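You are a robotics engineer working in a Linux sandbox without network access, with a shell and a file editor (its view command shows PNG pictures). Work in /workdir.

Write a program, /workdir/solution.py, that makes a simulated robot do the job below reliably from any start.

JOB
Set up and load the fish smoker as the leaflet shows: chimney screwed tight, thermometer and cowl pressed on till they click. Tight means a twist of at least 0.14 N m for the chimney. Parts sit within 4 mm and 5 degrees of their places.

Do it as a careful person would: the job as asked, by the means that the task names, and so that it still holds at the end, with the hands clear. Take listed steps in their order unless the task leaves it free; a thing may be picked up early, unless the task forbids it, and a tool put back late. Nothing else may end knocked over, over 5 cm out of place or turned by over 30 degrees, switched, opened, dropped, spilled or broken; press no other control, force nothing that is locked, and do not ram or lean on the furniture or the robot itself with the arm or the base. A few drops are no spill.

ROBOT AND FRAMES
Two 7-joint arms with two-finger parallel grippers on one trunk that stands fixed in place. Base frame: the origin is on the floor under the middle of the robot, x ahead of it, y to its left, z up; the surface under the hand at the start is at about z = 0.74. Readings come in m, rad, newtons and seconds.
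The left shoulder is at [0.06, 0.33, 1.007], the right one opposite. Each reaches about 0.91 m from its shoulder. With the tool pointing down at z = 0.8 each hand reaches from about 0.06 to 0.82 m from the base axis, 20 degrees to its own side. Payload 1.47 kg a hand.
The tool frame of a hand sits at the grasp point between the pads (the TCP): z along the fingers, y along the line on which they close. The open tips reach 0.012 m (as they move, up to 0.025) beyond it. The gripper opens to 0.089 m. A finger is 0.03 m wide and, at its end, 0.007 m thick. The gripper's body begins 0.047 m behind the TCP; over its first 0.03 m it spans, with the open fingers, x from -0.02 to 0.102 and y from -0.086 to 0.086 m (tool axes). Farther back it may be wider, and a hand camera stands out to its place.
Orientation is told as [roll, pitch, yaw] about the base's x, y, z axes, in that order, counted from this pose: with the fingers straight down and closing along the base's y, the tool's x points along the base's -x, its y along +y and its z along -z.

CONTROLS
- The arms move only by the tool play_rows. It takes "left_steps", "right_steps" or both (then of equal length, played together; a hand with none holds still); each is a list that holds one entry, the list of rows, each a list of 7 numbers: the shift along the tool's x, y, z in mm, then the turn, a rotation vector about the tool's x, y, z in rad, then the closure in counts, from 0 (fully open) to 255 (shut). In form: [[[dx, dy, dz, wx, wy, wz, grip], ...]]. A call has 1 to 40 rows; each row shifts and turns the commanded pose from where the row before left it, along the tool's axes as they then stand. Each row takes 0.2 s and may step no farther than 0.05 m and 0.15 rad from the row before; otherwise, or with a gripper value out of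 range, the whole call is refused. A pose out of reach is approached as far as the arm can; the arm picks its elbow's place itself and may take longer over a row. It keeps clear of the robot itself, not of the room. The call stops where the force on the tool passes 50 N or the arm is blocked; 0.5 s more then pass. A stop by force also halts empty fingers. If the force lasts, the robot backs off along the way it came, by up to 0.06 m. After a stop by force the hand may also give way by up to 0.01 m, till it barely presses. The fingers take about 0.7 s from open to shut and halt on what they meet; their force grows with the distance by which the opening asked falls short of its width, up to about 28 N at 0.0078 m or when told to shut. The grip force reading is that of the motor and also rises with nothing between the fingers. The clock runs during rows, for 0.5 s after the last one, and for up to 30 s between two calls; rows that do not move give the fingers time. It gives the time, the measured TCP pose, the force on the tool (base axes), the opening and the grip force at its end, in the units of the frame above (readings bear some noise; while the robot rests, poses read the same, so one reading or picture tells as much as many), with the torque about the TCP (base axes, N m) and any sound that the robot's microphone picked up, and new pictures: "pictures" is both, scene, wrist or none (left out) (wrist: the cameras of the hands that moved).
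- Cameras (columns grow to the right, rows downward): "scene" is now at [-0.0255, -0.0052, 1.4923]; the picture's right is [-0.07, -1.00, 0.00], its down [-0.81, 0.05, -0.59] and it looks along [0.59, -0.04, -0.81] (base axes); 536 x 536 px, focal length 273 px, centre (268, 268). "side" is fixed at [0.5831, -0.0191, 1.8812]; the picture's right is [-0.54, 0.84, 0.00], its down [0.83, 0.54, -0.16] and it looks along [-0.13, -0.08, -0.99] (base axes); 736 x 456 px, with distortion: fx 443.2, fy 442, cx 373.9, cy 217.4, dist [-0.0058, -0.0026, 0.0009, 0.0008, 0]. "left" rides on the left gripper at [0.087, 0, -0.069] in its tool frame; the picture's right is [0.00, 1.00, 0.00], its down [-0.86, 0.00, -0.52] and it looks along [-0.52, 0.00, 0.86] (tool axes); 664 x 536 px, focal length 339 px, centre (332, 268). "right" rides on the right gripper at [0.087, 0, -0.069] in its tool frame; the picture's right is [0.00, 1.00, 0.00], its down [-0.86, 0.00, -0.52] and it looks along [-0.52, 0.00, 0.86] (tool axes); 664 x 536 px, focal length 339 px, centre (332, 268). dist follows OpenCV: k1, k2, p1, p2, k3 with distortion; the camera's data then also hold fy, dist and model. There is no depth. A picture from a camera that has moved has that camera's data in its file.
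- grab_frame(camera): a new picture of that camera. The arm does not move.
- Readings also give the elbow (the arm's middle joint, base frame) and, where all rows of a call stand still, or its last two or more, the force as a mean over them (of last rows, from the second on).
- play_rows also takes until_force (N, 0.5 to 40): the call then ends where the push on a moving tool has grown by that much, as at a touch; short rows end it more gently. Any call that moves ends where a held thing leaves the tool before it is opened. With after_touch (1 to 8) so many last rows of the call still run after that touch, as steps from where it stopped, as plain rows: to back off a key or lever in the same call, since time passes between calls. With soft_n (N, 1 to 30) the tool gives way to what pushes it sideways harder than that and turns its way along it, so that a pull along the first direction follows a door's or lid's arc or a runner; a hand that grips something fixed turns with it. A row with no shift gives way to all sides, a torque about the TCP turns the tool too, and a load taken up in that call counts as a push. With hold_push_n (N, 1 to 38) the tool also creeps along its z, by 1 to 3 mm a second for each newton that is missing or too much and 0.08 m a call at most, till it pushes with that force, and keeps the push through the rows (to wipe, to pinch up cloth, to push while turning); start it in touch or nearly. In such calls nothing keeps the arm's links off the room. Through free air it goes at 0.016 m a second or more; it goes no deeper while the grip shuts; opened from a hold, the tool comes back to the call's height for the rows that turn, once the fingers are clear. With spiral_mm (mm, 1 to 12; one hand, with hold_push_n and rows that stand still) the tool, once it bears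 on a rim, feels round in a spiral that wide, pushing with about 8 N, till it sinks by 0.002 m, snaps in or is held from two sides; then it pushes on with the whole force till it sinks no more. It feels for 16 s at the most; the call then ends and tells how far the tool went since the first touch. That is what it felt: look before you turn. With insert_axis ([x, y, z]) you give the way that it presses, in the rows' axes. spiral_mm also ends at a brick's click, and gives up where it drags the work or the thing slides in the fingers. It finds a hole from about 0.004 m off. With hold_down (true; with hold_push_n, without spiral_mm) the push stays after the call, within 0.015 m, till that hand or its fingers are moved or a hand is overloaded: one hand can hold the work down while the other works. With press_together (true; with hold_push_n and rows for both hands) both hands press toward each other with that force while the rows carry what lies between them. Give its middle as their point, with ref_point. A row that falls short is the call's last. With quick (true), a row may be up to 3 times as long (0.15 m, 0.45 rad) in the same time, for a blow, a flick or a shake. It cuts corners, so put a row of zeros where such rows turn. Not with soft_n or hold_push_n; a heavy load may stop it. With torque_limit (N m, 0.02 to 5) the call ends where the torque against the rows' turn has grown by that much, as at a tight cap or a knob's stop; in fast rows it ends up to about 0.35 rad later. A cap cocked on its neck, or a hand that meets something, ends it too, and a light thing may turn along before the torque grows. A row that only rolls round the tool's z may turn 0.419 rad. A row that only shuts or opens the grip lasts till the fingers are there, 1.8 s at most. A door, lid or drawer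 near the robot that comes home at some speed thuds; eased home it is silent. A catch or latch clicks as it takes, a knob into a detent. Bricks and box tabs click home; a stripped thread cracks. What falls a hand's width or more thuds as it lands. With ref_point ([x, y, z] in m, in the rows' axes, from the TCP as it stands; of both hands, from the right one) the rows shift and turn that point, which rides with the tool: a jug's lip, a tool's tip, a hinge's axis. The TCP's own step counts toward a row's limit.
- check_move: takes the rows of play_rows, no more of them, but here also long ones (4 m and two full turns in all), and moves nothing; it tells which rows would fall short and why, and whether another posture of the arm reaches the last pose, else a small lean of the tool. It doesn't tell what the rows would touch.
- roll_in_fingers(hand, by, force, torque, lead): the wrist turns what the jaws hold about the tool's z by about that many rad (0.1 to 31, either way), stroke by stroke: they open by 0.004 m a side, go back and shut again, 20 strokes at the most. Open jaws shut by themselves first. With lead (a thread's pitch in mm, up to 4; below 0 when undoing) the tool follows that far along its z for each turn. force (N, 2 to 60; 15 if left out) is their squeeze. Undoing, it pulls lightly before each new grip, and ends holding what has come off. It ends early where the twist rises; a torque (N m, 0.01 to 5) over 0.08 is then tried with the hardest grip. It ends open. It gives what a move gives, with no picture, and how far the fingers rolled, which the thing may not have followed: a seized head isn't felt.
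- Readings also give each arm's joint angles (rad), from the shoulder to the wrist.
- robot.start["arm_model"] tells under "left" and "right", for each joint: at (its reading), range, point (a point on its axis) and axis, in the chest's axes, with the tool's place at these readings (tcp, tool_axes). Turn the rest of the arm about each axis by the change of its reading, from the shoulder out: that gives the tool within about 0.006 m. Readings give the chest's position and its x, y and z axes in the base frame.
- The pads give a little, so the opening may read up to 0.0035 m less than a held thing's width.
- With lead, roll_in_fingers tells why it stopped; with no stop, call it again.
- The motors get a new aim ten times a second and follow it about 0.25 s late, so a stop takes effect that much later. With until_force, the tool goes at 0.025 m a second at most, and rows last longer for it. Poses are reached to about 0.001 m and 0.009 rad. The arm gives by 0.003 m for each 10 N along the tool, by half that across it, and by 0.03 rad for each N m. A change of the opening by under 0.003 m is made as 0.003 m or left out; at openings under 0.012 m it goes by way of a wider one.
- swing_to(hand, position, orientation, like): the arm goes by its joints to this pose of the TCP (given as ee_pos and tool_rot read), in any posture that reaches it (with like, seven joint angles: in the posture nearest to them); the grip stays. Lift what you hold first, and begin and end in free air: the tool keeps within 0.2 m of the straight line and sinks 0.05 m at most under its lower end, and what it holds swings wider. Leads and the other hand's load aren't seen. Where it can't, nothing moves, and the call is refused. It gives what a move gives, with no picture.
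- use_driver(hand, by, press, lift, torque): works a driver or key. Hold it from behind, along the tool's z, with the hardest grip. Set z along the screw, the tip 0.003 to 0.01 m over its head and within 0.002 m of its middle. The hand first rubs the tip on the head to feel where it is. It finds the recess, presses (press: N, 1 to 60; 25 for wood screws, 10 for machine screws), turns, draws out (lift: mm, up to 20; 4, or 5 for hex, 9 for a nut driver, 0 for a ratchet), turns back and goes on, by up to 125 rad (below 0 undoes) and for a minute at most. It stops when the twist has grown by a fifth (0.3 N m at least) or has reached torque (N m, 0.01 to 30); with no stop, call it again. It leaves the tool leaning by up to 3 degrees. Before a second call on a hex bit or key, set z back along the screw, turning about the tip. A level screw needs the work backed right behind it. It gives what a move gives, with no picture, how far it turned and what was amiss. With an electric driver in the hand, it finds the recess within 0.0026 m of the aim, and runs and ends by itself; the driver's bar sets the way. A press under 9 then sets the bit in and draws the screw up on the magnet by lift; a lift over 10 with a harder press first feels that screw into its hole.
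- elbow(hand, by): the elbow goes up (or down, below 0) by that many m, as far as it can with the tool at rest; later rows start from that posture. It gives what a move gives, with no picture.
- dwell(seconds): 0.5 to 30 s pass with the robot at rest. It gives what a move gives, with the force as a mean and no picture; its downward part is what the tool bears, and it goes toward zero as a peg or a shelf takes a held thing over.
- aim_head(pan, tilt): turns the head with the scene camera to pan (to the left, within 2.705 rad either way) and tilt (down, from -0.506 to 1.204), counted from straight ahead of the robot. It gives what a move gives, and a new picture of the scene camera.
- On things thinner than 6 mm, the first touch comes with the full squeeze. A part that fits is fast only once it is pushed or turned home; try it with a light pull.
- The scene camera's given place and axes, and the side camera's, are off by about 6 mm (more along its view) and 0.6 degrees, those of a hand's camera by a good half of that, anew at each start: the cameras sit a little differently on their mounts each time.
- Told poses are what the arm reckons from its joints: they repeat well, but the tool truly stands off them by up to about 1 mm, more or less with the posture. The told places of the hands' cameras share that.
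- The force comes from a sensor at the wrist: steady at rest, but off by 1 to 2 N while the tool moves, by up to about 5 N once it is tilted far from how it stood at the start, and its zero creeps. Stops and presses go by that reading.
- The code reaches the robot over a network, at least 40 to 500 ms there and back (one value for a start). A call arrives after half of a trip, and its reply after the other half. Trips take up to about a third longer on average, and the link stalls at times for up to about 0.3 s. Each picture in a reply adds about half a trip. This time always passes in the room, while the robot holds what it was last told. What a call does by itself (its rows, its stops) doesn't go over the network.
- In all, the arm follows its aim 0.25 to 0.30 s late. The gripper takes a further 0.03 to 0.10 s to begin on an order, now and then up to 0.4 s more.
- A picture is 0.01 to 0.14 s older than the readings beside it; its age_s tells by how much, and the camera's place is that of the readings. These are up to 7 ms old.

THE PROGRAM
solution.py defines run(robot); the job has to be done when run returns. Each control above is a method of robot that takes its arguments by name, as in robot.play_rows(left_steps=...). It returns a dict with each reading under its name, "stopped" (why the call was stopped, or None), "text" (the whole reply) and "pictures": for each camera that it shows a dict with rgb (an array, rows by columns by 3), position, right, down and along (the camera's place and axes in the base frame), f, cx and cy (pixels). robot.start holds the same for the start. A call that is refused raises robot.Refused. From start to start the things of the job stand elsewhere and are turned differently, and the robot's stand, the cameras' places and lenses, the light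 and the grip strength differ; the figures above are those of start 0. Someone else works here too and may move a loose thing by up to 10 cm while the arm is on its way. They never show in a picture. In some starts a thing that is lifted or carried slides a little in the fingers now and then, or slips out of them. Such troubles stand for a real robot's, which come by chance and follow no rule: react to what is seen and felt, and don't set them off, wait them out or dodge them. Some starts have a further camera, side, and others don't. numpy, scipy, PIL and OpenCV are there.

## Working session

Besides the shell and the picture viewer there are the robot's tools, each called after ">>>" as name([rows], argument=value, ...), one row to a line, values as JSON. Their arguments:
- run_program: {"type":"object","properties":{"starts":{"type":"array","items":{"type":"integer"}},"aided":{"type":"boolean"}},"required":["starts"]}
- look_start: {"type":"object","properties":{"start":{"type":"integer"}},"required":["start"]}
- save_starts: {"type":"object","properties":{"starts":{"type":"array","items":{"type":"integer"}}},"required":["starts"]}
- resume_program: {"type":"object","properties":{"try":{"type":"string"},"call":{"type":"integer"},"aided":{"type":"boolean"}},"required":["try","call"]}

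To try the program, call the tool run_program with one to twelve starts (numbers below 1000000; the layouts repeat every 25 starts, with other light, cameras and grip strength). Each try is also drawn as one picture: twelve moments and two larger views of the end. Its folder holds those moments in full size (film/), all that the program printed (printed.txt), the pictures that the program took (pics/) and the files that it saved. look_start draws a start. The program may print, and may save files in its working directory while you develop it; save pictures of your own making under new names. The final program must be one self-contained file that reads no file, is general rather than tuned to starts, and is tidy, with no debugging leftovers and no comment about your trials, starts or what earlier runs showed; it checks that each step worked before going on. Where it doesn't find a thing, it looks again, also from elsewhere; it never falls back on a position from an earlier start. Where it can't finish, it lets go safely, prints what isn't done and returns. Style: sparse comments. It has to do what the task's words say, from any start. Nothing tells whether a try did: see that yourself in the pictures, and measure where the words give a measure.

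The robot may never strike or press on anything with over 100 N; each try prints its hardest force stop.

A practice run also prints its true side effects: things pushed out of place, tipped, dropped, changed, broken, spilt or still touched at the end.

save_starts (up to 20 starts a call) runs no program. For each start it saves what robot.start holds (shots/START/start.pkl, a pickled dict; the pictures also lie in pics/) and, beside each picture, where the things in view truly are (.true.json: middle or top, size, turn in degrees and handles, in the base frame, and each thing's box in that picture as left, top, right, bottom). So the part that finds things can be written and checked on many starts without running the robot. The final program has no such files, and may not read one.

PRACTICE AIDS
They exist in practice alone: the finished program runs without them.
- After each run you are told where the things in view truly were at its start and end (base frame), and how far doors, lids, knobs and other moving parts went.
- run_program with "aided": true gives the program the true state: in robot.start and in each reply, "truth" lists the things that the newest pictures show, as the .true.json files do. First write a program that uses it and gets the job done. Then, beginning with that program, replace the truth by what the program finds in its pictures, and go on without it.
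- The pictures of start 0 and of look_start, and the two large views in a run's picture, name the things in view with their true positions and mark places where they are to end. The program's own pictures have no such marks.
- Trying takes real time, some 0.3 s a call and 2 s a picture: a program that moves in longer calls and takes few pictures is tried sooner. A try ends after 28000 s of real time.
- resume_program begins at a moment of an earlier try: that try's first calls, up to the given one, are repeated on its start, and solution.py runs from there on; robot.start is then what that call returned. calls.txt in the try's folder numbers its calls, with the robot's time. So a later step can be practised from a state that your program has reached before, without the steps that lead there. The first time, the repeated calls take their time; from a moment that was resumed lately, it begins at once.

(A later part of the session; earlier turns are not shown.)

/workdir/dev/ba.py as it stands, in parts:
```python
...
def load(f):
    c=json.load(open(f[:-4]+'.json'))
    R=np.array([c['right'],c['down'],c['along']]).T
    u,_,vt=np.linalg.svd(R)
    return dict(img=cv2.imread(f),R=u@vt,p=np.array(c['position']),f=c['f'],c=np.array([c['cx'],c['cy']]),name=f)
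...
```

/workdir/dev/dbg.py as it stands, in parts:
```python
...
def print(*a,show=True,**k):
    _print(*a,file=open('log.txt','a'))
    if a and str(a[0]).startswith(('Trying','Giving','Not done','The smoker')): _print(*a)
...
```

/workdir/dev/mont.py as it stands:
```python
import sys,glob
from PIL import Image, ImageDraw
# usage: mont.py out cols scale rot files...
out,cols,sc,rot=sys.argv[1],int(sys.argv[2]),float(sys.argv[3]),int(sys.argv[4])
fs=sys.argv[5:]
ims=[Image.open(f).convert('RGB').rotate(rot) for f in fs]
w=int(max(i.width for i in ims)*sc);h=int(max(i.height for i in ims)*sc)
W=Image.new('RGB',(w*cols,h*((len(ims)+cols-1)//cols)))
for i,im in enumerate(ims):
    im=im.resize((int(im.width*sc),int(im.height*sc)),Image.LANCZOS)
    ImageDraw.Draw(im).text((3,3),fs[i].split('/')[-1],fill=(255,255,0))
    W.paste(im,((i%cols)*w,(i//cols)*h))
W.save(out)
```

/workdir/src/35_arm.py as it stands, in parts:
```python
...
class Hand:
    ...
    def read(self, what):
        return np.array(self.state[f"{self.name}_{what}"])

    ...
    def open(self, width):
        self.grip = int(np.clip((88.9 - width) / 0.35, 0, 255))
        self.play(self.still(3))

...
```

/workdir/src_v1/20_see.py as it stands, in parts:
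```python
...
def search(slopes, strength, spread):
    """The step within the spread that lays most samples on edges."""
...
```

```bash
cd /workdir && grep -h "down chimney" -B2 runs/02[4-9]*/log.txt | grep -v '^--' | cut -c1-90 | awk '{printf "%s | ", $0; if (NR%3==0) print ""}' | sed 's/ \+/ /g' | cut -c1-230; grep -h "misfit lid" runs/02[6-9]*/log.txt; python dev/mont.py pics/a.png 1 0.7 0 runs/029_start113/f068* runs/029_start113/f070*
```

```text
891/384 83 held chimney [-0. 0. 0. 0. -0. 0.] 0.5 | 891/384 84 fit lid [ 0.1 -0.1 -0.6 0.1 0.1 0.1] 0.59 | 898/386 down chimney [-0.3 0. 6. ] [ 0. -0.3 0.6] stopped in row 18 (right hand): the | 
778/364 77 held chimney [-0. -0. 0. -0.1 0.2 0. ] 0.44 | 778/364 78 fit lid [-0.3 -0.2 -1.1 -0.3 -0.3 -0. ] 0.59 | 784/366 down chimney [ 0.2 -0.1 6.3] [-0.6 0.1 0.7] stopped in row 17 (right hand): the | 
979/479 105 held chimney [-0. -0. -0. 0. 0.2 0. ] 0.46 | 979/479 106 fit lid [-0.1 0.1 -1.3 0.2 -0.2 0. ] 0.63 | 985/481 down chimney [-0.4 0.3 6.1] [0.16, 0.1, 0.23] [ 0. -0.3 0.2] stopped in row 18 | 
1136/492 107 held chimney [ 0. 0.3 0.2 0.3 -0.2 -0. ] 0.49 | 1136/492 108 fit lid [ 0.1 0.1 -1.2 -0.3 0. -0. ] 0.67 | 1143/494 down chimney [ 0.2 -0.6 6.3] [0.09, -0.11, -0.24] [-0.2 0. -0.2] stopped in ro | 
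1124/574 110 held chimney [-0. 0.1 0. 0.2 0.1 0.1] 0.47 | 1124/574 111 fit lid [-0. -0. -1.6 0.1 -0.3 -0. ] 0.66 | 1130/576 down chimney [-0.5 0.2 5.8] [0.32, -0.26, -0.1] [ 0. -0.2 0.5] stopped in row | 
1000/475 104 held chimney [ 0. 0.1 0. 0. -0.1 -0. ] 0.46 | 1000/475 105 fit lid [-0.1 -0. -0.9 0.1 -0.2 0. ] 0.61 | 1006/477 down chimney [-0. 0.2 6.2] [-0.05, 0.19, 0.0] [ 0.2 -0.9 0.7] stopped in row | 
1313/592 111 held chimney [-0.1 -0.6 -1.3 0.7 -0.3 0.1] 0.45 | 1313/592 112 fit lid [-0.2 0.1 -1.7 -0.6 -0. -0. ] 0.62 | 1320/594 down chimney [ 0.2 -0.5 6.7] [-0.07, -0.09, 0.03] [0.3 0.8 0.3] stopped in row 1 | 
1061/485 107 held chimney [ 0. 0. -0. 0. 0. -0.] 0.45 | 1061/485 108 fit lid [ 0.1 -0.1 -1.3 -0.1 -0. 0. ] 0.62 | 1068/487 down chimney [ 0. -0.3 6. ] [0.05, 0.13, 0.05] [0.5 0.1 0.7] stopped in row 16 | 
1060/487 98 held chimney [ 0.2 0.1 0.3 -0. -0. -0. ] 0.5 | 1060/487 99 fit lid [-0. -0. -1.2 0.2 0.1 0. ] 0.69 | 1066/489 down chimney [ 0.1 -0.2 6.8] [0.12, 0.24, -0.08] [ 0.1 0.4 -0.1] stopped in row | 
988/488 99 held chimney [-0.1 0.1 0. 0.2 0.3 0.2] 0.47 | 988/488 100 fit lid [-0.1 -0. -0.9 0.1 -0.2 0. ] 0.6 | 994/490 down chimney [-0.3 0.2 6.1] [0.03, 0.37, 0.12] [-1. -0.3 0.4] stopped in row 1 | 
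1280/540 101 held chimney [ 0.1 -0. 0.1 0.1 -0. 0.1] 0.46 | 1280/540 102 fit lid [-0. -0. -1.1 0.1 -0.1 0. ] 0.56 | 1287/542 down chimney [ 0.8 -0.7 9.3] [0.12, -0.16, -0.29] [ 0. -0.2 0.2] stopped in ro | 
1288/544 103 held chimney [ 0.2 0. 0.4 0.1 -0.3 0. ] 0.47 | 1288/544 104 fit lid [-0.2 0.1 -1.2 -0. -0.1 -0. ] 0.61 | 1295/546 down chimney [-0.2 -0.2 6.2] [-0.25, -0.03, 0.08] [ 0.1 -0.4 0.4] stopped in ro | 
903/459 96 held chimney [ 0.2 0.1 0.2 -0. -0.4 0.1] 0.45 | 903/459 97 fit lid [ 0.1 -0.1 -1.2 -0.2 0.1 -0. ] 0.68 | 908/461 down chimney [ 0. -0.2 6.4] [0.03, -0.14, -0.14] [-0.5 -1. 0.1] stopped in row | 
1079/530 100 held chimney [-0. -0.3 0.2 -0.3 0.1 0. ] 0.46 | 1079/530 101 fit lid [ 0. 0.1 -1. -0.2 0.1 0. ] 0.63 | 1085/532 down chimney [0.5 0. 6.1] [0.2, 0.08, -0.12] [0.2 0.1 0.6] stopped in row 18 (ri | 
1140/497 100 held chimney [ 1.4 -0.5 2.1 -0.7 0.4 -0. ] 0.42 | 1140/497 101 fit lid [ 0.1 -0. -2. 0. -0.3 0.1] 0.59 | 1147/499 down chimney [-0.2 -0.6 8.2] [-0.0, 0.03, -0.14] [-1.1 0.5 0.1] stopped in row | 
1148/501 102 held chimney [ 0.1 0.1 -1.6 -0. -3.3 0.2] 0.44 | 1148/501 103 fit lid [ 2.9 -0.4 1.7 -0.2 -1. 0.3] 0.48 | 1154/503 down chimney [-0.1 -0.3 6.2] [0.18, -0.07, -0.16] [-0.4 1. 0.4] stopped in ro | 
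236/134 misfit lid [2.8 1.9] set()
263/136 misfit lid [0.5 0.3] set()
277/132 misfit lid [3. 2.] set()
712/366 misfit lid [ 1.4 -0.3  0.3]
803/440 misfit lid [0.1 0.9 0.4]
860/381 misfit lid [ 0.5 -1.   0.3]
906/474 misfit lid [ 1.3 -0.7  0.4]
794/380 misfit lid [ 0.5 -0.3  0.1]
1026/471 misfit lid [ 1.  -0.7  0.3]
855/402 misfit lid [ 0.2 -0.9  0.3]
770/378 misfit lid [ 0.8 -0.2  0.3]
723/383 misfit lid [ 0.3 -0.6  0.3]
976/434 misfit lid [ 0.4 -0.7  0.2]
698/377 misfit lid [ 0.4 -0.8  0.3]
813/427 misfit lid [ 0.9 -0.3  0.4]
881/406 misfit lid [ 1.  -0.6  0.4]
```

View /workdir/pics/a.png

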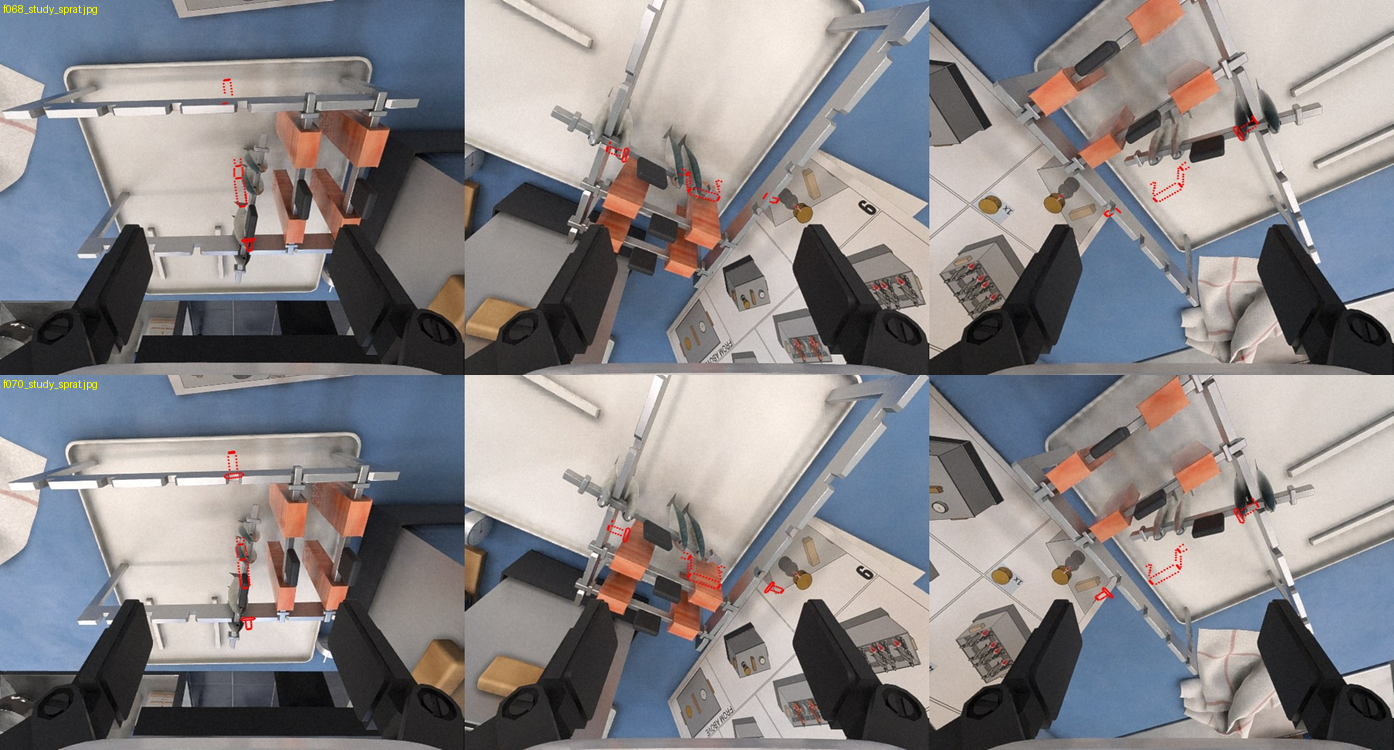

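```bash
cd /workdir && python - <<'E'
import glob,re,os
for d in sorted(glob.glob('runs/0[12]*_start*')):
    f=d+'/texts.txt'
    if not os.path.exists(f): continue
    T=open(f).read().split('--- ')[1:]
    for i,t in enumerate(T):
        if 'held thing left' in t:
            n=int(t.split()[0]);h='left' if '(left hand)' in t else 'right'
            g=lambda t:re.search(h+r'_ee_pos: (\[.*?\])',t).group(1)
            L=[l for l in open(d+'/log.txt') if ' grip ' in l and int(l.split()[0].split('/')[1])<n] if os.path.exists(d+'/log.txt') else []
            print(d[5:],n,L[-1][:34] if L else '',g(T[i-1]),g(t),re.search(r'row \d+',t).group(0),'thud' in t)
E
ls -d runs/0[2]*_start* | wc -l; cat src/20_see.py
```

```text
024_start53 73 145/72 grip plate right 8.0 28.2 s [0.4906, 0.2372, 0.7852] [0.5079, 0.1864, 0.8915] row 5 False
024_start58 148 294/147 grip sprat left 6.0 27.5 s [0.7135, 0.1939, 0.8701] [0.7121, 0.1902, 1.0391] row 6 False
024_start66 73 141/72 grip plate right 8.1 27.9 s [0.5255, 0.1616, 0.7829] [0.5391, 0.1162, 0.9205] row 8 False
024_start68 253 505/252 grip lid right 18.0 28.1 s [0.5584, -0.5115, 0.7869] [0.5587, -0.5123, 0.9241] row 4 False
41


# ---------------------------------------------------------------- shapes

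def line(a, b, gap=5.0):
    """Edge samples: rows of a point and a direction."""
    a, b = np.array(a, float), np.array(b, float)
    n = max(2, int(norm(b - a) / gap))
    return np.c_[a + np.outer((np.arange(n) + 0.5) / n, b - a), np.tile(unit(b - a), (n, 1))]


def oblong(a, b, z, corner=0.0, gap=5.0, at=(0, 0)):
    sides = [line((corner - a, s * b, z), (a - corner, s * b, z), gap) for s in (1, -1)]
    sides += [line((s * a, corner - b, z), (s * a, b - corner, z), gap) for s in (1, -1)]
    return np.vstack(sides) + [*at, 0, 0, 0, 0]


def uprights(a, b, low, high, gap=5.0):
    return mirrored(line((a, b, low), (a, b, high), gap))


def ring(r, z, n=24, at=(0, 0)):
    a = np.arange(n) * 2 * np.pi / n
    return np.c_[at[0] + r * np.cos(a), at[1] + r * np.sin(a), np.full(n, z), -np.sin(a), np.cos(a), np.zeros(n)]


def mirrored(edges):
    return np.vstack([edges * [x, y, 1, x, y, 1] for x in (1, -1) for y in (1, -1)])


def block(a, b, low, high, at=(0, 0)):
    return [[at[0] - a, at[1] - b, low], [at[0] + a, at[1] + b, high]]


def walls(a, b, thick, low, high):
    return ([block(a, thick / 2, low, high, (0, s * (b - thick / 2))) for s in (1, -1)]
            + [block(thick / 2, b, low, high, (s * (a - thick / 2), 0)) for s in (1, -1)])


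class Shape:
    """Sharp edges to look for, blocks that fill the body, and marks at which a colour shows."""

    def __init__(self, edges, blocks, colour=None, marks=()):
        self.edges, self.colour, self.marks = np.vstack(edges), colour, np.array(marks, float)
        self.blocks = np.array(blocks, float)
        self.bounds = self.blocks[:, 0].min(0), self.blocks[:, 1].max(0)

    def skin(self):
        """Points on the edges of the blocks, as balls without size."""
        points = np.vstack([grid(*[np.linspace(a, b, 2 + int((b - a) / 30)) for a, b in box.T]) for box in self.blocks])
        return np.c_[points, np.zeros(len(points))]

    def outline(self, eye):
        return self.edges

    def hides(self, points, eye):
        way = (eye - points + 1e-9)[:, None]
        t = [(side - points[:, None]) / way for side in (self.blocks[:, 0] + 0.4, self.blocks[:, 1] - 0.4)]
        enter, leave = np.minimum(*t).max(2), np.maximum(*t).min(2)
        return ((leave > enter) & (leave > 0) & (enter < 1)).any(1)

    def distance(self, points):
        out = np.maximum(self.blocks[:, 0] - points[..., None, :], points[..., None, :] - self.blocks[:, 1])
        return (norm(np.maximum(out, 0), axis=-1) + np.minimum(out.max(-1), 0)).min(-1)


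class Round(Shape):
    """A turned part: stacked cylinders (radius, low, high) and circular edges (radius, height)."""

    def __init__(self, stack, rings, colour, marks):
        super().__init__([ring(r, z, int(8 + 1.3 * r)) for r, z in rings], [block(r, r, *z) for r, *z in stack], colour, marks)
        self.stack = np.array(stack, float)
        self.flanks = np.vstack([line((r, 0, low), (r, 0, high), 3) for r, low, high in stack if high - low > 3])

    def skin(self):
        points = np.vstack([ring(r, z, 16)[:, :3] for r, *ends in self.stack for z in ends])
        return np.c_[points, np.zeros(len(points))]

    def outline(self, eye):
        r, z = self.flanks[:, 0], self.flanks[:, 2]
        spread = np.arccos(np.minimum(r / (norm(eye[:2]) + 1e-9), 1))
        sides = [np.arctan2(eye[1], eye[0]) + s * spread for s in (1, -1)]
        return np.vstack([self.edges] + [np.c_[r * np.cos(a), r * np.sin(a), z, self.flanks[:, 3:]] for a in sides])

    def hides(self, points, eye):
        steps = np.arange(1, 50, 1.5)[:, None]
        return (self.distance(points[:, None] + unit(eye - points)[:, None] * steps) < -0.3).any(1)

    def distance(self, points):
        r, z = norm(points[..., :2], axis=-1)[..., None], points[..., 2:]
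        side, end = r - self.stack[:, 0], np.maximum(self.stack[:, 1] - z, z - self.stack[:, 2])
        return (np.hypot(np.maximum(side, 0), np.maximum(end, 0)) + np.minimum(np.maximum(side, end), 0)).min(-1)


# ---------------------------------------------------------------- pictures

def sample(image, pixels):
    flat_list = np.ascontiguousarray(pixels.reshape(len(pixels), -1, 2), np.float32)
    values = cv2.remap(image, flat_list, None, cv2.INTER_LINEAR, borderMode=cv2.BORDER_REPLICATE)
    return values.reshape(pixels.shape[:-1] + image.shape[2:])


class View:
    """A picture, the camera's pose, the pixels that the gripper leaves free, and what it held (shape, pose)."""

    def __init__(self, picture, T, free=None, loads=()):
        self.rgb, self.T, self.f, self.loads = picture["rgb"], T, picture["f"], loads
        self.centre = np.array([picture["cx"], picture["cy"]]) - 0.5
        self.smooth = cv2.GaussianBlur(self.rgb.astype(np.float32), (0, 0), 0.7)
        self.free = np.ones(self.rgb.shape[:2], np.uint8) if free is None else free.copy()
        self.free[:4] = self.free[-4:] = self.free[:, :4] = self.free[:, -4:] = 0

    @property
    def eye(self):
        return self.T[:3, 3]

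    def project(self, points):
        local = apply(inv(self.T), points)
        return np.clip(local[..., :2] / np.maximum(local[..., 2:], 1e-3), -9, 9) * self.f + self.centre

    def sees(self, pixels):
        return sample(self.free, pixels) > 0

    def trace(self, shape, T, others=()):
        """The shape's visible edge samples: points, pixels and normals in the picture."""
        eye = apply(inv(T), self.eye)
        edges = shape.outline(eye)
        points = apply(T, edges[:, :3])
        pixels = self.project(points)
        tangent = self.project(apply(T, edges[:, :3] + edges[:, 3:])) - pixels
        seen = self.sees(pixels) & (norm(np.cross(edges[:, 3:], unit(eye - edges[:, :3])), axis=1) > 0.25)
        seen[seen] = ~shape.hides(edges[seen, :3], eye)
        for other, U in [*others, *[load for load in self.loads if load[0] is not shape]]:
            seen[seen] = ~other.hides(apply(inv(U), points[seen]), apply(inv(U), self.eye))
        return edges[seen, :3], pixels[seen], unit(tangent[seen, ::-1] * [-1, 1])

    def contrast(self, pixels, normals, reach):
        """Edge strength across each sample, in half pixels from -reach to reach."""
        across = np.arange(-reach - 0.5, reach + 0.6, 0.5)[:, None, None] * normals[:, None, None]
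        aside = np.array([-2.0, -1, 0, 1, 2])[:, None] * (normals[:, ::-1] * [-1, 1])[:, None, None]
        strip = sample(self.smooth, pixels[:, None, None] + across + aside)
        profile = strip.mean(2)
        slant = norm(strip[:, 1:-1, 3] - strip[:, 1:-1, 1], axis=2) / 2
        return np.maximum(norm(profile[:, 2:] - profile[:, :-2], axis=2) - slant, 0) / np.sqrt(3)

    def slopes(self, T, points, normals):
        """Pixels that the samples move along their normals for each mm and degree that the shape moves."""
        to_camera = inv(self.T) @ T
        local = apply(to_camera, points)
        rate = np.c_[normals, -np.sum(normals * local[:, :2], 1) / local[:, 2]] * self.f / local[:, 2:]
        rate = rate @ to_camera[:3, :3]
        return np.c_[rate, np.cross(points, rate) * rad(1)]


def nudged(T, step):
    return T @ pose(step[:3], rad(step[3:]))


def gather(views, shape, T, pivot, reach, others):
    slopes, strength = [np.zeros((0, 6))], [np.zeros((0, 4 * reach + 1))]
    for view in views:
        points, pixels, normals = view.trace(shape, T @ inv(pivot), others)
        if len(points):
            slopes.append(view.slopes(T, apply(inv(pivot), points), normals))
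            strength.append(view.contrast(pixels, normals, reach))
    return np.vstack(slopes), np.vstack(strength)


def peaks(strength, width):
    """Offset in pixels and weight of the edge nearest to each sample."""
    offsets = (np.arange(strength.shape[1]) - strength.shape[1] // 2)[1:-1] / 2
    a, b, c = strength[:, :-2], strength[:, 1:-1], strength[:, 2:]
    merit = ((b >= a) & (b > c)) * b / (b + 5) * np.exp(-0.5 * (offsets / width) ** 2)
    at = np.arange(len(b)), merit.argmax(1)
    return offsets[at[1]] + 0.25 * (a - c)[at] / np.minimum((a - 2 * b + c)[at], -1e-6), merit[at]


def search(slopes, strength, spread):
    """The step within the spread that lays most samples on edges."""
    rng = np.random.default_rng(0)
    merit, middle = (strength / (strength + 6)).astype(np.float32), strength.shape[1] // 2
    rows = np.arange(len(merit)) * merit.shape[1]
    steps = rng.uniform(-1, 1, (2500, 6)) * spread
    steps[0] = 0
    for blur, keep, scatter in ((3, 40, 0.22), (2, 25, 0.12), (1, 12, 0.06), (0.5, 5, 0.03), (0.5, 1, 0)):
        soft = cv2.GaussianBlur(merit, (15, 1), blur).ravel()
        at = np.clip(np.rint(2 * steps @ slopes.T) + middle, 0, 2 * middle).astype(int)
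        best = steps[np.argsort(-soft[rows + at].sum(1))[:keep]]
        steps = np.vstack([best, np.repeat(best, 30, 0) + rng.normal(0, scatter, (30 * keep, 6)) * spread])
        steps = np.clip(steps, -1.2 * spread, 1.2 * spread)
    return best[0]


def fit(views, shape, T, spread, others=(), pivot=np.eye(4)):
    """Lays the shape's edges on those in the pictures. The spread tells how far the guess may be off, in mm
    and degrees along the axes of the pivot. Gives the pose and the share of the edges that were found."""
    spread, start = np.array(spread, float), T @ pivot
    slopes, _ = gather(views, shape, start, pivot, 1, others)
    if len(slopes) < 12:
        return T, 0.0
    reach = int(np.clip(np.percentile(norm(slopes * spread, axis=1), 90) * 1.3 + 2, 3, 45))
    slopes, strength = gather(views, shape, start, pivot, reach, others)
    some = slice(None, None, 1 + len(slopes) // 700)
    total = search(slopes[some], strength[some], spread)
    for width in (1.6, 1.2, 0.9, 0.9):
        slopes, strength = gather(views, shape, nudged(start, total), pivot, 4, others)
        if len(slopes) < 12:
            return T, 0.0
        offsets, merit = peaks(strength, width)
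        step, stiff = np.zeros(6), 0.1 / (spread + 1e-4) ** 2
        for _ in range(4):
            weighted = slopes.T * merit / (1 + ((offsets - slopes @ step) / 0.6) ** 2)
            step = np.linalg.solve(weighted @ slopes + np.diag(stiff), weighted @ offsets - stiff * total)
        total = total + step
    return nudged(start, total) @ inv(pivot), float(merit.mean())Traceback (most recent call last):
  File "<stdin>", line 10, in <module>
IndexError: list index out of range
```

```bash
cd /workdir && cat src/25_search.py src/30_gripper.py; cat dev/world.py
```

```text
# ---------------------------------------------------------------- searching

BINS = 12


def edge_maps(smooth, tolerance):
    """For each direction, how near a clean edge of that direction is to each pixel."""
    gx, gy = [cv2.Sobel(smooth, -1, *d) / 4 for d in ((1, 0), (0, 1))]
    xx, xy, yy = [cv2.GaussianBlur(cv2.transform(g, np.full((1, 3), 1 / 3)), (0, 0), 0.8)
                  for g in (gx * gx, gx * gy, gy * gy)]
    strength, twice = np.hypot(xx - yy, 2 * xy) ** 0.5, np.arctan2(2 * xy, xx - yy)
    strength = strength ** 2 / (strength ** 2 + 50)
    disc = cv2.getStructuringElement(cv2.MORPH_ELLIPSE, (2 * (tolerance // 2) + 1,) * 2)
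    maps = np.array([cv2.GaussianBlur(cv2.dilate(strength * np.maximum(np.cos(twice - a), 0) ** 4, disc), (0, 0),
                                      0.4 * tolerance) for a in np.arange(BINS, dtype=np.float32) * 2 * np.pi / BINS])
    return maps - maps.mean(0)


def bins(normals):
    return np.rint(np.arctan2(normals[:, 1], normals[:, 0]) / np.pi * BINS).astype(int) % BINS


def directions(n):
    z, a = 1 - (2 * np.arange(n) + 1) / n, np.arange(n) * np.pi * (3 - 5 ** 0.5)
    return np.c_[np.sqrt(1 - z * z) * np.cos(a), np.sqrt(1 - z * z) * np.sin(a), z]


def grid(*axes):
    return np.stack(np.meshgrid(*axes, indexing="ij"), -1).reshape(-1, len(axes))


def summits(scores, keep, apart):
    """Row and column of the highest places that lie well apart."""
    scores, found = scores.astype(np.float32), []
    for _ in range(keep):
        found.append(np.unravel_index(scores.argmax(), scores.shape))
        cv2.circle(scores, (int(found[-1][1]), int(found[-1][0])), int(apart), -9, -1)
    return found


class Atlas:
    """The pictures redrawn as seen from straight above, on any level."""
    CELL, RIM = 3.0, 100

    def __init__(self, views):
        self.views, self.layers = views, {}
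        self.fine = np.dstack(np.meshgrid(np.arange(180, 930, self.CELL / 2), np.arange(-720, 560, self.CELL / 2)))
        self.places = self.fine[::2, ::2]

    def layer(self, z, colour=None):
        """The share of a colour, or the edge maps, in per cent and with an empty rim all round."""
        z = round(z / 8) * 8
        if (z, colour) not in self.layers:
            total, count = 0, 0.3
            for view in self.views:
                pixels = view.project(np.dstack([self.fine, np.full(self.fine.shape[:2], z)]))
                image, seen = sample(view.smooth, pixels), view.sees(pixels)
                maps, seen = colour(image)[None] if colour else edge_maps(image, 3), seen[::2, ::2]
                total, count = total + maps[:, ::2, ::2] * seen, count + seen
            self.layers[z, colour] = np.pad(np.rint(100 * total / count).astype(np.int8), [(0, 0)] + [(self.RIM,) * 2] * 2)
        return self.layers[z, colour]

    def guess_upright(self, shape, z, keep):
        """The likeliest poses of a part that stands on the given level."""
        edges = shape.edges[np.abs(shape.edges[:, 5]) < 0.1]
        edges = edges[~shape.hides(edges[:, :3], 500 * Z)]
        edges = edges[::1 + len(edges) // 110]
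        rows, columns = self.places.shape[:2]

        def total(T, points, colour, kinds):
            cells = np.rint(apply(T, points)[:, :2] / self.CELL).astype(int) + self.RIM
            return sum((self.layer(z + up, colour)[k, y:y + rows, x:x + columns]
                        for (x, y), up, k in zip(cells, points[:, 2], kinds)), np.zeros(1, np.int16)) / (100 * len(points))

        best, yaws = np.full((rows, columns), -9.0), np.zeros((rows, columns))
        for yaw in np.arange(-np.pi, np.pi, min(0.1, 4 / norm(edges[:, :2], axis=1).max())):
            T = flat(0, 0, 0, yaw)
            score = total(T, edges[:, :3], None, bins(apply(T, np.cross(edges[:, 3:], Z))))
            if shape.colour:
                score += 0.15 * total(T, shape.marks, shape.colour, itertools.repeat(0))
            yaws[score > best], best = yaw, np.maximum(best, score)
        return [flat(*self.places[at], z, yaws[at]) for at in summits(best, keep, 7)]

    def blobs(self, colour, z, allowed, keep):
        """Places of small patches of a colour."""
        image = self.layer(z, colour)[0, self.RIM:-self.RIM, self.RIM:-self.RIM] / 100
        patch = (cv2.GaussianBlur(image, (0, 0), 3) - cv2.GaussianBlur(image, (0, 0), 8.5)) * allowed
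        return [np.r_[self.places[at], z] for at in summits(patch, keep, 9) if patch[at] > max(0.1, 0.6 * patch.max())]


def tint(views, colour, points):
    """How much of the colour shows at the points."""
    shares = [colour(sample(view.smooth, pixels))[view.sees(pixels)] for view in views for pixels in [view.project(points)]]
    return float(np.concatenate([*shares, [0]]).mean())


def ramp(value, low, high):
    return np.clip((value - low) / (high - low), 0, 1)


def colourless(rgb):
    return ramp(np.abs(rgb[..., 0] - rgb[..., 2]) / (rgb[..., 1] + 30), 0.3, 0.15)


def black(rgb):
    return colourless(rgb) * ramp(rgb[..., 1], 100, 60)


def steel(rgb):
    return colourless(rgb) * ramp(rgb[..., 1], 60, 100)


def brass(rgb):
    return ramp((rgb[..., 1] - rgb[..., 2]) / (rgb[..., 0] + 10), 0.3, 0.45)


def wood(rgb):
    return ramp((rgb[..., 0] - rgb[..., 2]) / (rgb[..., 0] + 10), 0.12, 0.28)


def orange(rgb):
    return ramp((rgb[..., 0] - rgb[..., 1]) / (rgb[..., 0] + 10), 0.1, 0.25)


def guess_round(views, shape, centre, reach, keep):
    """The likeliest poses of a turned part near the centre."""
    axes = np.vstack([Z, -Z, directions(130)])
    shifts = grid(*[np.arange(-(r // 3), r // 3 + 1) * 3.0 for r in reach])
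    scores, count = np.zeros((len(axes), len(shifts))), np.zeros((len(axes), 1))
    poses = [along(centre, axis) for axis in axes]
    for view in views:
        if not view.sees(view.project(centre[None]))[0]:
            continue
        scale = view.f / norm(view.eye - centre)
        low, high = [np.maximum(view.project(centre) + s * scale, 0).astype(int) for s in (-90, 90)]
        window = np.s_[low[1]:high[1], low[0]:high[0]]
        maps = edge_maps(view.smooth[window], int(np.ceil(2 * scale))) * view.free[window]
        moves = view.project(centre + shifts) - view.project(centre) - low
        for i, T in enumerate(poses):
            _, pixels, normals = view.trace(shape, T)
            at = np.clip(np.rint(pixels[:, None] + moves).astype(int), 0, np.array(maps.shape[:0:-1]) - 1)
            scores[i] += maps[bins(normals)[:, None], at[..., 1], at[..., 0]].sum(0)
            count[i] += len(pixels)
    scores /= np.sqrt((count + 1) * (count.mean() + 1))
    found = []
    for i in np.argsort(-scores.max(1)):
        if len(found) < keep and all(angle(axes[i], T[:3, 2]) > rad(25) for T in found):
            found.append(shifted(poses[i], shifts[scores[i].argmax()]))
    return found


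# ---------------------------------------------------------------- the gripper

MOUNT = frame((86.7, 0, -69.4), (-0.5166, 0, 0.8562), (-0.8562, 0, -0.5166))
FINGER_EDGES = np.vstack([
    line((11, 54.85, 8), (11, 54.87, -5), 1.4), line((11, 55.9, -9), (11, 55.97, -27), 1.5),
    line((15.54, 47, 10.93), (15.54, 51.5, 10.93), 0.7), line((11, 44.35, 11.64), (-9, 44.38, 11.64), 1.5),
    line((-14.36, 44.34, 6), (-14.36, 44.34, -23), 1.5), line((12.2, 65.24, -39.8), (12.2, 62.08, -36.6), 0.55)])
FINGERS = Shape([FINGER_EDGES, FINGER_EDGES * [1, -1, 1, 1, -1, 1]], [block(1, 1, -200, -199)])


def find_mount(pictures):
    """Where the camera truly sits on the gripper, from the outline of the open fingers."""
    view = View({**pictures[0], "rgb": np.max([p["rgb"] for p in pictures], axis=0)}, MOUNT)
    T, _ = fit([view], FINGERS, np.eye(4), [6, 6, 15, 1, 1, 1], pivot=MOUNT)
    T, _ = fit([view], FINGERS, T, [1.5] * 6, pivot=MOUNT)
    return inv(T) @ MOUNT


def gripper_balls(opening):
    """Balls (x, y, z, radius) that fill the gripper and the wrist."""
    y, z = opening / 2, tip_reach(opening)
    elbow = np.array([np.interp(opening, (5, 36, 89), v) for v in ((47, 60, 78), (-40, -50, -68))])
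    heel = np.array([y + 27, z - 60])
    finger = [(x, y + 4, z - 4, 4) for x in (-12.5, -6, 0, 6, 12.5)]
    finger += [(x, y + 5.5, z - back, 5.5) for x in (-11, 0, 11) for back in (12, 20, 28, 36)]
    finger += [(x, *at, 8) for x in (-8, 8) for at in ((y + 11, z - 48), heel, (heel + elbow) / 2, elbow)]
    body = [(0, side, -72, 24) for side in (-28, 0, 28)] + [(4, side, -100, 32) for side in (-24, 24)]
    body += [(0, 0, -back, r) for back, r in ((135, 46), (170, 42), (205, 45), (247, 56))]
    body += [(-44, side, -back, 17) for side in (-8, 8) for back in (98, 116)] + [(93, 0, -86, 24), (62, 0, -110, 16)]
    return np.vstack([finger, np.array(finger) * [1, -1, 1, 1], body])


class Balls(Shape):
    def __init__(self, balls):
        self.balls = balls
        self.bounds = (balls[:, :3] - balls[:, 3:]).min(0), (balls[:, :3] + balls[:, 3:]).max(0)

    def hides(self, points, eye):
        way = (eye - points)[:, None]
        out = self.balls[:, :3] - points[:, None]
        t = np.clip((out * way).sum(2) / (way * way).sum(2), 0, 1)
        return (norm(out - t[..., None] * way, axis=2) < self.balls[:, 3] + 1).any(1)

    def distance(self, points):
        return (norm(points[..., None, :] - self.balls[:, :3], axis=-1) - self.balls[:, 3]).min(-1)


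def free_pixels(picture, mount, opening):
    free = np.ones(picture["rgb"].shape[:2], np.uint8)
    balls = gripper_balls(opening)[:50]
    for (x, y, z), r in zip(apply(inv(mount), balls[:, :3]), balls[:, 3]):
        if z > 2 * r:
            middle = (int(picture["cx"] + picture["f"] * x / z), int(picture["cy"] + picture["f"] * y / z))
            cv2.circle(free, middle, int(picture["f"] * (r + 1.5) / z), 0, -1)
    free[-36:] = 0
    return free


def clearance(poses, balls, things):
    """For each pose, how far the balls stay from the table and the things (shape, pose); big balls keep a margin."""
    poses = np.array(poses).reshape(-1, 4, 4)
    points = np.einsum("nij,bj->nbi", poses[:, :3, :3], balls[:, :3]) + poses[:, None, :3, 3]
    room = points[..., 2] - TABLE
    for shape, T in things:
        local = apply(inv(T), points)
        near = norm(np.maximum(np.maximum(shape.bounds[0] - local, local - shape.bounds[1]), 0), axis=2) < balls[:, 3] + 25
        room[near] = np.minimum(room[near], shape.distance(local[near]))
    return (room - balls[:, 3] - np.clip(balls[:, 3] - 6, 0, 4)).min(1)
from d import *
def from_truth(t):
    """name -> list of poses in my object frames"""
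    out={}
    for n,l in t.items():
        for u in l:
            c=np.array(u['centre'])*1000;y=rad(u['yaw']);z=u['foot_top_z'][0]*1000
            if n in('thermometer','chimney','chimney cowl'):
                a=rad(u['tilt']);T=pose(c,Z*y)@pose(turn=Y*a)
            elif 'rod' in n and n!='rod stand': T=flat(c[0],c[1],838,y)
            elif n=='drip plate': T=flat(c[0],c[1],c[2]-13,y)
            else: T=flat(c[0],c[1],z,y)
            out.setdefault(n,[]).append(T)
    return out
class Fake:
    def __init__(s,start): s.start=start
def fences(box):
    x,y=box[:2,3]
    return [(Shape([line((0,0,0),(1,0,0))],[[[0,-330,-50],[200,330,290]]]),pose((x+125,y,740),Y*np.arctan(0.45))),
            (Shape([line((0,0,0),(1,0,0))],[[[-900,-200,0],[900,0,900]]]),pose((x,y-550,740)))]
def job_of(s):
    st=pickle.load(open(f'/workdir/shots/{s}/start.pkl','rb'));J=Scene(Fake(st));P=from_truth(truth(s))
    for p in J.parts:
        if P.get(p.name): p.set(P[p.name].pop(0),None)
    R=J.sprats+J.salmon;c=np.mean([r.pose[:3,3] for r in R],0)
    J.stand.set(flat(c[0],c[1],740,yaw_of(R[0].pose)),None)
    for h in J.hands:
        J.state[h.name+'_ee_pos']=h.rest[:3,3]/1000;J.state[h.name+'_tool_rot']=Rotation.from_matrix(h.rest[:3,:3]@DOWN).as_euler('xyz')
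    return J
def lean_of(g): return int(round(np.degrees(np.arccos(np.clip(-g.pose[2,2],-1,1)))))*(1 if g.pose[2,0]>=-1e-6 else -1)
SH={'fire box':'BOX','wood chip pan':'PAN','drip plate':'PLATE','smoke chamber':'CHAMBER','sprat rod':'SPRATS','salmon rod':'SALMON','smoker lid':'LID','chimney':'CHIMNEY','thermometer':'THERMOMETER','chimney cowl':'COWL','rod stand':'STAND','board':'BOARD'}
def fits(run,start='*'):
    out={}
    with open(glob.glob(f'/workdir/runs/{run:03d}_start{start}/fits.pkl')[0],'rb') as f:
        while True:
            try: n,kind,name,T0,T,score,vs,others=pickle.load(f)
            except EOFError: return out
            V=[]
            for png,VT,ff,c,free,*loads in vs:
                rgb=cv2.imdecode(png,1);V.append(View({'rgb':rgb,'f':ff,'cx':c[0]+.5,'cy':c[1]+.5},VT,np.unpackbits(free)[:rgb.shape[0]*rgb.shape[1]].reshape(rgb.shape[:2]),[(globals()[SH[a]],b) for a,b in (loads[0] if loads else [])]))
            out[n]=dict(kind=kind,name=name,shape=globals()[SH[name]],T0=T0,T=T,score=score,views=V,others=[(globals()[SH[a]],b) for a,b in others])
def jointdims(items,make,d,free,widths=(2,1.5,1.5,1,1,0.8,0.8),dim_stiff=0.05):
    """items: [views, T, spread, others]; shared dims, separate poses"""
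    d=dict(d)
    for w in widths:
        S=make(**d);S2=[make(**{**d,f:d[f]+0.01}) for f in free];A=[];b=[];m=[];n6=6*len(items)
        for k,(views,T,spread,others) in enumerate(items):
            for v in views:
                pts,pix,n=v.trace(S,T,others)
                if not len(pts): continue
                eye=apply(inv(T),v.eye);E=S.outline(eye)[:,:3]
                idx=np.array([np.argmin(((E-p)**2).sum(1)) for p in pts]);J=v.slopes(T,pts,n)
                R=np.zeros((len(pts),n6+len(free)));R[:,6*k:6*k+6]=J
                for j,s in enumerate(S2):
                    E2=s.outline(eye)[:,:3]
                    if len(E2)==len(E): R[:,n6+j]=(J[:,:3]*(E2[idx]-E[idx])/0.01).sum(1)
                o,me=peaks(v.contrast(pix,n,int(2*w+2)),w);A.append(R);b.append(o);m.append(me)
        A=np.vstack(A);b=np.concatenate(b);m=np.concatenate(m)
        st=np.r_[np.concatenate([0.1/(np.array(i[2],float)+1e-4)**2 for i in items]),np.full(len(free),dim_stiff)];x=np.zeros(A.shape[1])
        for _ in range(6):
            W=A.T*m/(1+((b-A@x)/(0.5*w))**2);x=np.linalg.solve(W@A+np.diag(st),W@b)
        for k,i in enumerate(items): i[1]=nudged(i[1],x[6*k:6*k+6])
        for f,e in zip(free,x[n6:]): d[f]+=e
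    print('score',m.mean().round(3),'med',np.median(np.abs(b)).round(2),{f:round(float(d[f]),2) for f in free})
    return d
def seg(a,b,n): return line(a,b,norm(np.subtract(b,a))/(n+0.5))
def over(s):
    f=sorted(glob.glob(f'/workdir/runs/01[5-9]_start{s}/over.pkl'))
    if not f: return None
    c=f'/tmp/over{s}.pkl';o=pickle.load(open(f[-1],'rb'))
    if not os.path.exists(c): pickle.dump({h:(find_mount([p for p,_ in o[h]]),1) for h in('left','right')},open(c,'wb'))
    M=pickle.load(open(c,'rb'));o['mounts']=M
    o['views']=[View(p,T@M[h][0],free_pixels(p,M[h][0],88.9)) for h in('left','right') for p,T in o[h][1:]]
    return o
def full(s):
    J=job_of(s);f=f'/tmp/found{s}.pkl'
    if os.path.exists(f):
        F=pickle.load(open(f,'rb'));J.board.set(flat(*F[2][:2,3],740,yaw_of(F[2])),None)
        for p,T in zip(J.fittings,F[-3:]):
            if T is not None and norm(T[:3,3]-p.pose[:3,3])<10 and angle(p.pose[:3,2],Z)>0.2: p.set(pose(p.pose[:3,3],T[:3,:3]),None)
    if J.board.local is None: J.board.set(flat(J.box.pose[0,3]-160,J.box.pose[1,3],740,-np.pi/2),None)
    if J.box.pose[:3,0]@(-0.3,-1,0)<0: J.box.set(J.box.pose@flat(0,0,0,np.pi),None)
    return J
```

```bash
cd /workdir && python - <<'E'
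import glob,re,os
for d in sorted(glob.glob('runs/02[4-9]_start*')):
    f=d+'/texts.txt'
    if not os.path.exists(f): continue
    T=re.split(r'(?m)^--- ',open(f).read())[1:]
    for i,t in enumerate(T):
        if 'held thing left' in t:
            n=int(t.split()[0]);h='left' if '(left hand)' in t else 'right'
            g=lambda t:(re.findall(h+r'_ee_pos: (\[.*?\])',t) or [''])[0]
            L=[l for l in open(d+'/log.txt') if ' grip ' in l and '/' in l.split()[0] and int(l.split()[0].split('/')[1])<n] if os.path.exists(d+'/log.txt') else []
            print(d[5:],n,L[-1][:34] if L else '',g(T[i-1]),g(t),re.search(r'row \d+',t).group(0),'thud' in t)
E
ls -d runs/02[4-9]*_start* | wc -l; python dev/tx.py 029 113 297 298 j | cut -c1-300; sed -n 297,298p runs/029_start113/calls.txt | cut -c1-300
```

```text
024_start53 73 145/72 grip plate right 8.0 28.2 s [0.4906, 0.2372, 0.7852] [0.5079, 0.1864, 0.8915] row 5 False
024_start58 148 294/147 grip sprat left 6.0 27.5 s [0.7135, 0.1939, 0.8701] [0.7121, 0.1902, 1.0391] row 6 False
024_start66 73 141/72 grip plate right 8.1 27.9 s [0.5255, 0.1616, 0.7829] [0.5391, 0.1162, 0.9205] row 8 False
024_start68 253 505/252 grip lid right 18.0 28.1 s [0.5584, -0.5115, 0.7869] [0.5587, -0.5123, 0.9241] row 4 False
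028_start82 517 962/516 grip chimney right 26.9 27 [0.5403, -0.1417, 0.8203] [0.5621, -0.1503, 0.9885] row 5 False
028_start84 90 238/89 grip pan left 60.0 28.3 sho [0.5128, 0.1088, 0.7795] [0.5167, 0.0962, 0.8901] row 5 False
028_start84 415 805/414 grip lid right 18.0 28.9 s [0.498, -0.3996, 0.7875] [0.4978, -0.4001, 0.9213] row 4 False
029_start104 543 1168/542 grip cowl right 41.3 27.0 [0.4699, -0.1647, 0.7769] [0.469, -0.1642, 0.9298] row 5 False
029_start113 297 570/296 grip sprat left 6.0 27.6 s [0.6808, 0.3529, 0.8712] [0.6489, 0.1968, 1.0287] row 11 True
34
297 play_ l [0.6489,0.1968,1.0287] [-0.009,0.267,-3.131] [0.4,0.6,-0.1] 0.0 [-0.225,0.264,0.541,1.651,-0.258,1.019,0.403] [0.1829, 0.3301, 1.2781]  heard: thud stopped in row 11 (left hand): the held thing left the tool; the commanded pose is now the
297 573.0 s play_rows
298 574.4 s play_rows
```

```bash
cd /workdir && cp -r src src_v2 && ls runs/029_start113/pics | wc -l && ls runs/029_start113/pics | sed -n '150,200p' | tr '\n' ' '; cat runs/029_start113/pics/$(ls runs/029_start113/pics | grep json | sed -n 80p); grep -n "" runs/029_start113/log.txt | sed -n '85,106p' | cut -c1-170; ls runs/029_start113/ck*; python - <<'E'
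import json
t=json.load(open('/workdir/shots/13/pics/000_scene.true.json')) if __import__('os').path.exists('/workdir/shots/13/pics/000_scene.true.json') else None
import glob
f=glob.glob('/workdir/shots/13/**/*scene*.true.json',recursive=True)[0];t=json.load(open(f))
t=t if isinstance(t,list) else t.get('things',t)
print([x for x in t if 'rod' in str(x.get('name'))][:2])
E
cat dev/d.py | head -30
```

```text
604
122_right.png 1232_left.json 1232_left.png 1236_left.json 1236_left.png 1241_left.json 1241_left.png 1247_left.json 1247_left.png 1251_left.json 1251_left.png 1254_left.json 1254_left.png 1259_right.json 1259_right.png 1264_right.json 1264_right.png 1267_right.json 1267_right.png 126_right.json 126_right.png 1273_left.json 1273_left.png 1278_left.json 1278_left.png 1281_left.json 1281_left.png 1283_left.json 1283_left.png 1287_left.json 1287_left.png 1292_left.json 1292_left.png 1299_right.json 1299_right.png 1304_right.json 1304_right.png 1309_right.json 1309_right.png 1315_left.json 1315_left.png 1318_left.json 1318_left.png 1320_left.json 1320_left.png 1326_right.json 1326_right.png 1329_right.json 1329_right.png 132_right.json 132_right.png {"position": [0.4912, 0.0711, 1.2758], "right": [0.0012, -1.0, 0.0054], "down": [-0.9998, -0.001, 0.0196], "along": [-0.0195, -0.0054, -0.9998], "f": 339.3, "cx": 332.0, "cy": 268.0, "age_s": 0.02}85:542/276 58 fit chamber [ 0.1  0.2 -1.2 -0.   0.2 -0. ] 0.55
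86:547/278 down sprat [-0.5 -0.4 -0.1] [-0.16, -0.34, 0.1] [0.3 0.5 0.4] stopped in row 17 (left hand): the force
87:552/283 59 fit chamber [-0.2  0.3 -1.2 -0.   0.4  0.1] 0.54
88:552/283 60 fit sprat [-0.3 -0.2 -0.1  0.1  0.5 -0.2] 0.6
89:552/283 misfit sprat [0.5 0.1 0.5]
90:560/289 61 fit sprat [ 2.3 -4.1 -1.3  0.4  0.4 -0. ] 0.64
91:565/293 62 glance sprat [ 0.4 -0.  -0.5 -0.4  0.3 -0. ] 0.72
92:570/296 grip sprat left 6.0 27.6 short -0.1 lean 15 [ 0.2 -0.2  0.2] [-0.4  0.5  0.4  1.8 -0.3  0.6  0.2]
93:Trying again: the left hand was held up: stopped in row 11 (left hand): the held thing left the tool; the commanded pose is now the measured one.
94:614/326 locate chamber (array([623.2, -38.8, 782. ]), 90) 0.45
95:614/326 locate rod (array([689.5, 253.1, 738.7]), -89) 0.5
96:614/326 locate board (array([463.5, -52.3, 733.9]), -92) 0.58
97:614/326 locate lid (array([ 532.6, -379. ,  742.4]), -80) 0.59
98:656/340 63 study sprat (array([683.6, 377.3, 846.3]), [-0.1, -0.09, 0.99]) 0.13
99:681/353 64 study sprat (array([684.8, 351.4, 846.3]), [-0.02, 0.11, 0.99]) 0.14
100:712/369 65 study sprat (array([621. , -32.5, 896.6]), [-0.01, 0.04, 1.0]) 0.24
101:786/410 66 study sprat (array([689.7, 188.6, 842.3]), [-0.03, -0.08, 1.0]) 0.27
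102:808/421 67 study sprat (array([690.8, 144.5, 843. ]), [0.04, -0.05, 1.0]) 0.27
103:828/432 68 study sprat (array([696.6, 232.2, 832.7]), [0.1, 0.01, 1.0]) 0.2
104:903/472 69 study sprat (array([680.1, 193.2, 841.7]), [-0.08, 0.01, 1.0]) 0.25
105:927/484 70 study sprat (array([699.4, 225.7, 852.1]), [0.04, -0.03, 1.0]) 0.19
106:951/497 71 study sprat (array([684. , 380.5, 851. ]), [-0.05, -0.1, 0.99]) 0.14
runs/029_start113/ck_093_survey.pkl
runs/029_start113/ck_1107_survey.pkl
runs/029_start113/ck_118_wood_chip_pan.pkl
runs/029_start113/ck_1308_survey.pkl
runs/029_start113/ck_144_wood_chip_pan.pkl
runs/029_start113/ck_174_drip_plate.pkl
runs/029_start113/ck_203_smoke_chamber.pkl
runs/029_start113/ck_231_sprat_rod.pkl
runs/029_start113/ck_257_sprat_rod.pkl
runs/029_start113/ck_283_sprat_rod.pkl
runs/029_start113/ck_497_survey.pkl
runs/029_start113/ck_693_survey.pkl
runs/029_start113/ck_896_survey.pkl
[{'name': 'sprat rod', 'centre': [0.686, 0.352, 0.81], 'size': [0.02, 0.134, 0.105], 'yaw': -89.0, 'tilt': 0, 'foot_top_z': [0.758, 0.863], 'box': [149, 256, 161, 270]}, {'name': 'salmon rod', 'centre': [0.69, 0.188, 0.814], 'size': [0.016, 0.134, 0.098], 'yaw': -89.0, 'tilt': 0, 'foot_top_z': [0.765, 0.863], 'box': [196, 231, 206, 267]}]
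import sys,glob,json,pickle,os,time
for _f in sorted(glob.glob('/workdir/src/*.py')): exec(compile(open(_f).read(),_f,'exec'))
np.set_printoptions(precision=2,suppress=True,linewidth=200)
def told(c):
    return frame(np.array(c['position'])*1000,c['along'],c['down'])
def loadpic(f):
    c=json.load(open(f[:-4]+'.json'));c['rgb']=cv2.imread(f)[:,:,::-1].copy();return c
def save(f,ims,cols=2):
    h=max(i.shape[0] for i in ims);w=max(i.shape[1] for i in ims)
    W=np.zeros((h*((len(ims)+cols-1)//cols),w*cols,3),np.uint8)
    for k,i in enumerate(ims): W[k//cols*h:k//cols*h+i.shape[0],k%cols*w:k%cols*w+i.shape[1]]=i
    cv2.imwrite(f,W[:,:,::-1])
def overlay(v,items,sc=4,gamma=0.75,pad=15,maxw=620,dots=True,full=False,text=''):
    P=[v.trace(s,T)[1] for s,T in items];uv=np.vstack(P)
    if not len(uv) and not full: return np.zeros((5,5,3),np.uint8)
    lo=np.zeros(2,int) if full else np.maximum(uv.min(0)-pad,0).astype(int);hi=np.array(v.rgb.shape[1::-1]) if full else (uv.max(0)+pad).astype(int)
    im=v.rgb[lo[1]:hi[1],lo[0]:hi[0]];sc=min(sc,maxw/max(im.shape[1],im.shape[0]*1.2))
    im=cv2.resize((255*(im/255.)**gamma).astype(np.uint8),None,fx=sc,fy=sc,interpolation=cv2.INTER_CUBIC if sc>1 else cv2.INTER_AREA)
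    if dots:
      for k,p in enumerate(P):
        for q in ((p-lo+0.5)*sc-0.5): cv2.circle(im,tuple(np.round(q*8).astype(int)),8,[(255,0,0),(0,255,0),(255,0,255),(255,255,0)][k%4],-1,cv2.LINE_AA,3)
    if text: cv2.putText(im,text,(3,13),0,0.45,(255,255,0),1,cv2.LINE_AA)
    return im
def plane(v,O,ex,ey,res=0.25,gamma=0.8,grid=10,axes=(0,1)):
    a=np.arange(ex[0],ex[1],res);b=np.arange(ey[1],ey[0],-res)
    A,B=np.meshgrid(a,b);P=np.zeros(A.shape+(3,));P[...,axes[0]]=A;P[...,axes[1]]=B
    uv=v.project(apply(O,P)).astype(np.float32)
    im=cv2.remap(v.rgb,uv[...,0],uv[...,1],cv2.INTER_CUBIC);im=(255*(im/255.)**gamma).astype(np.uint8)
    if grid:
        o=im.copy()
```

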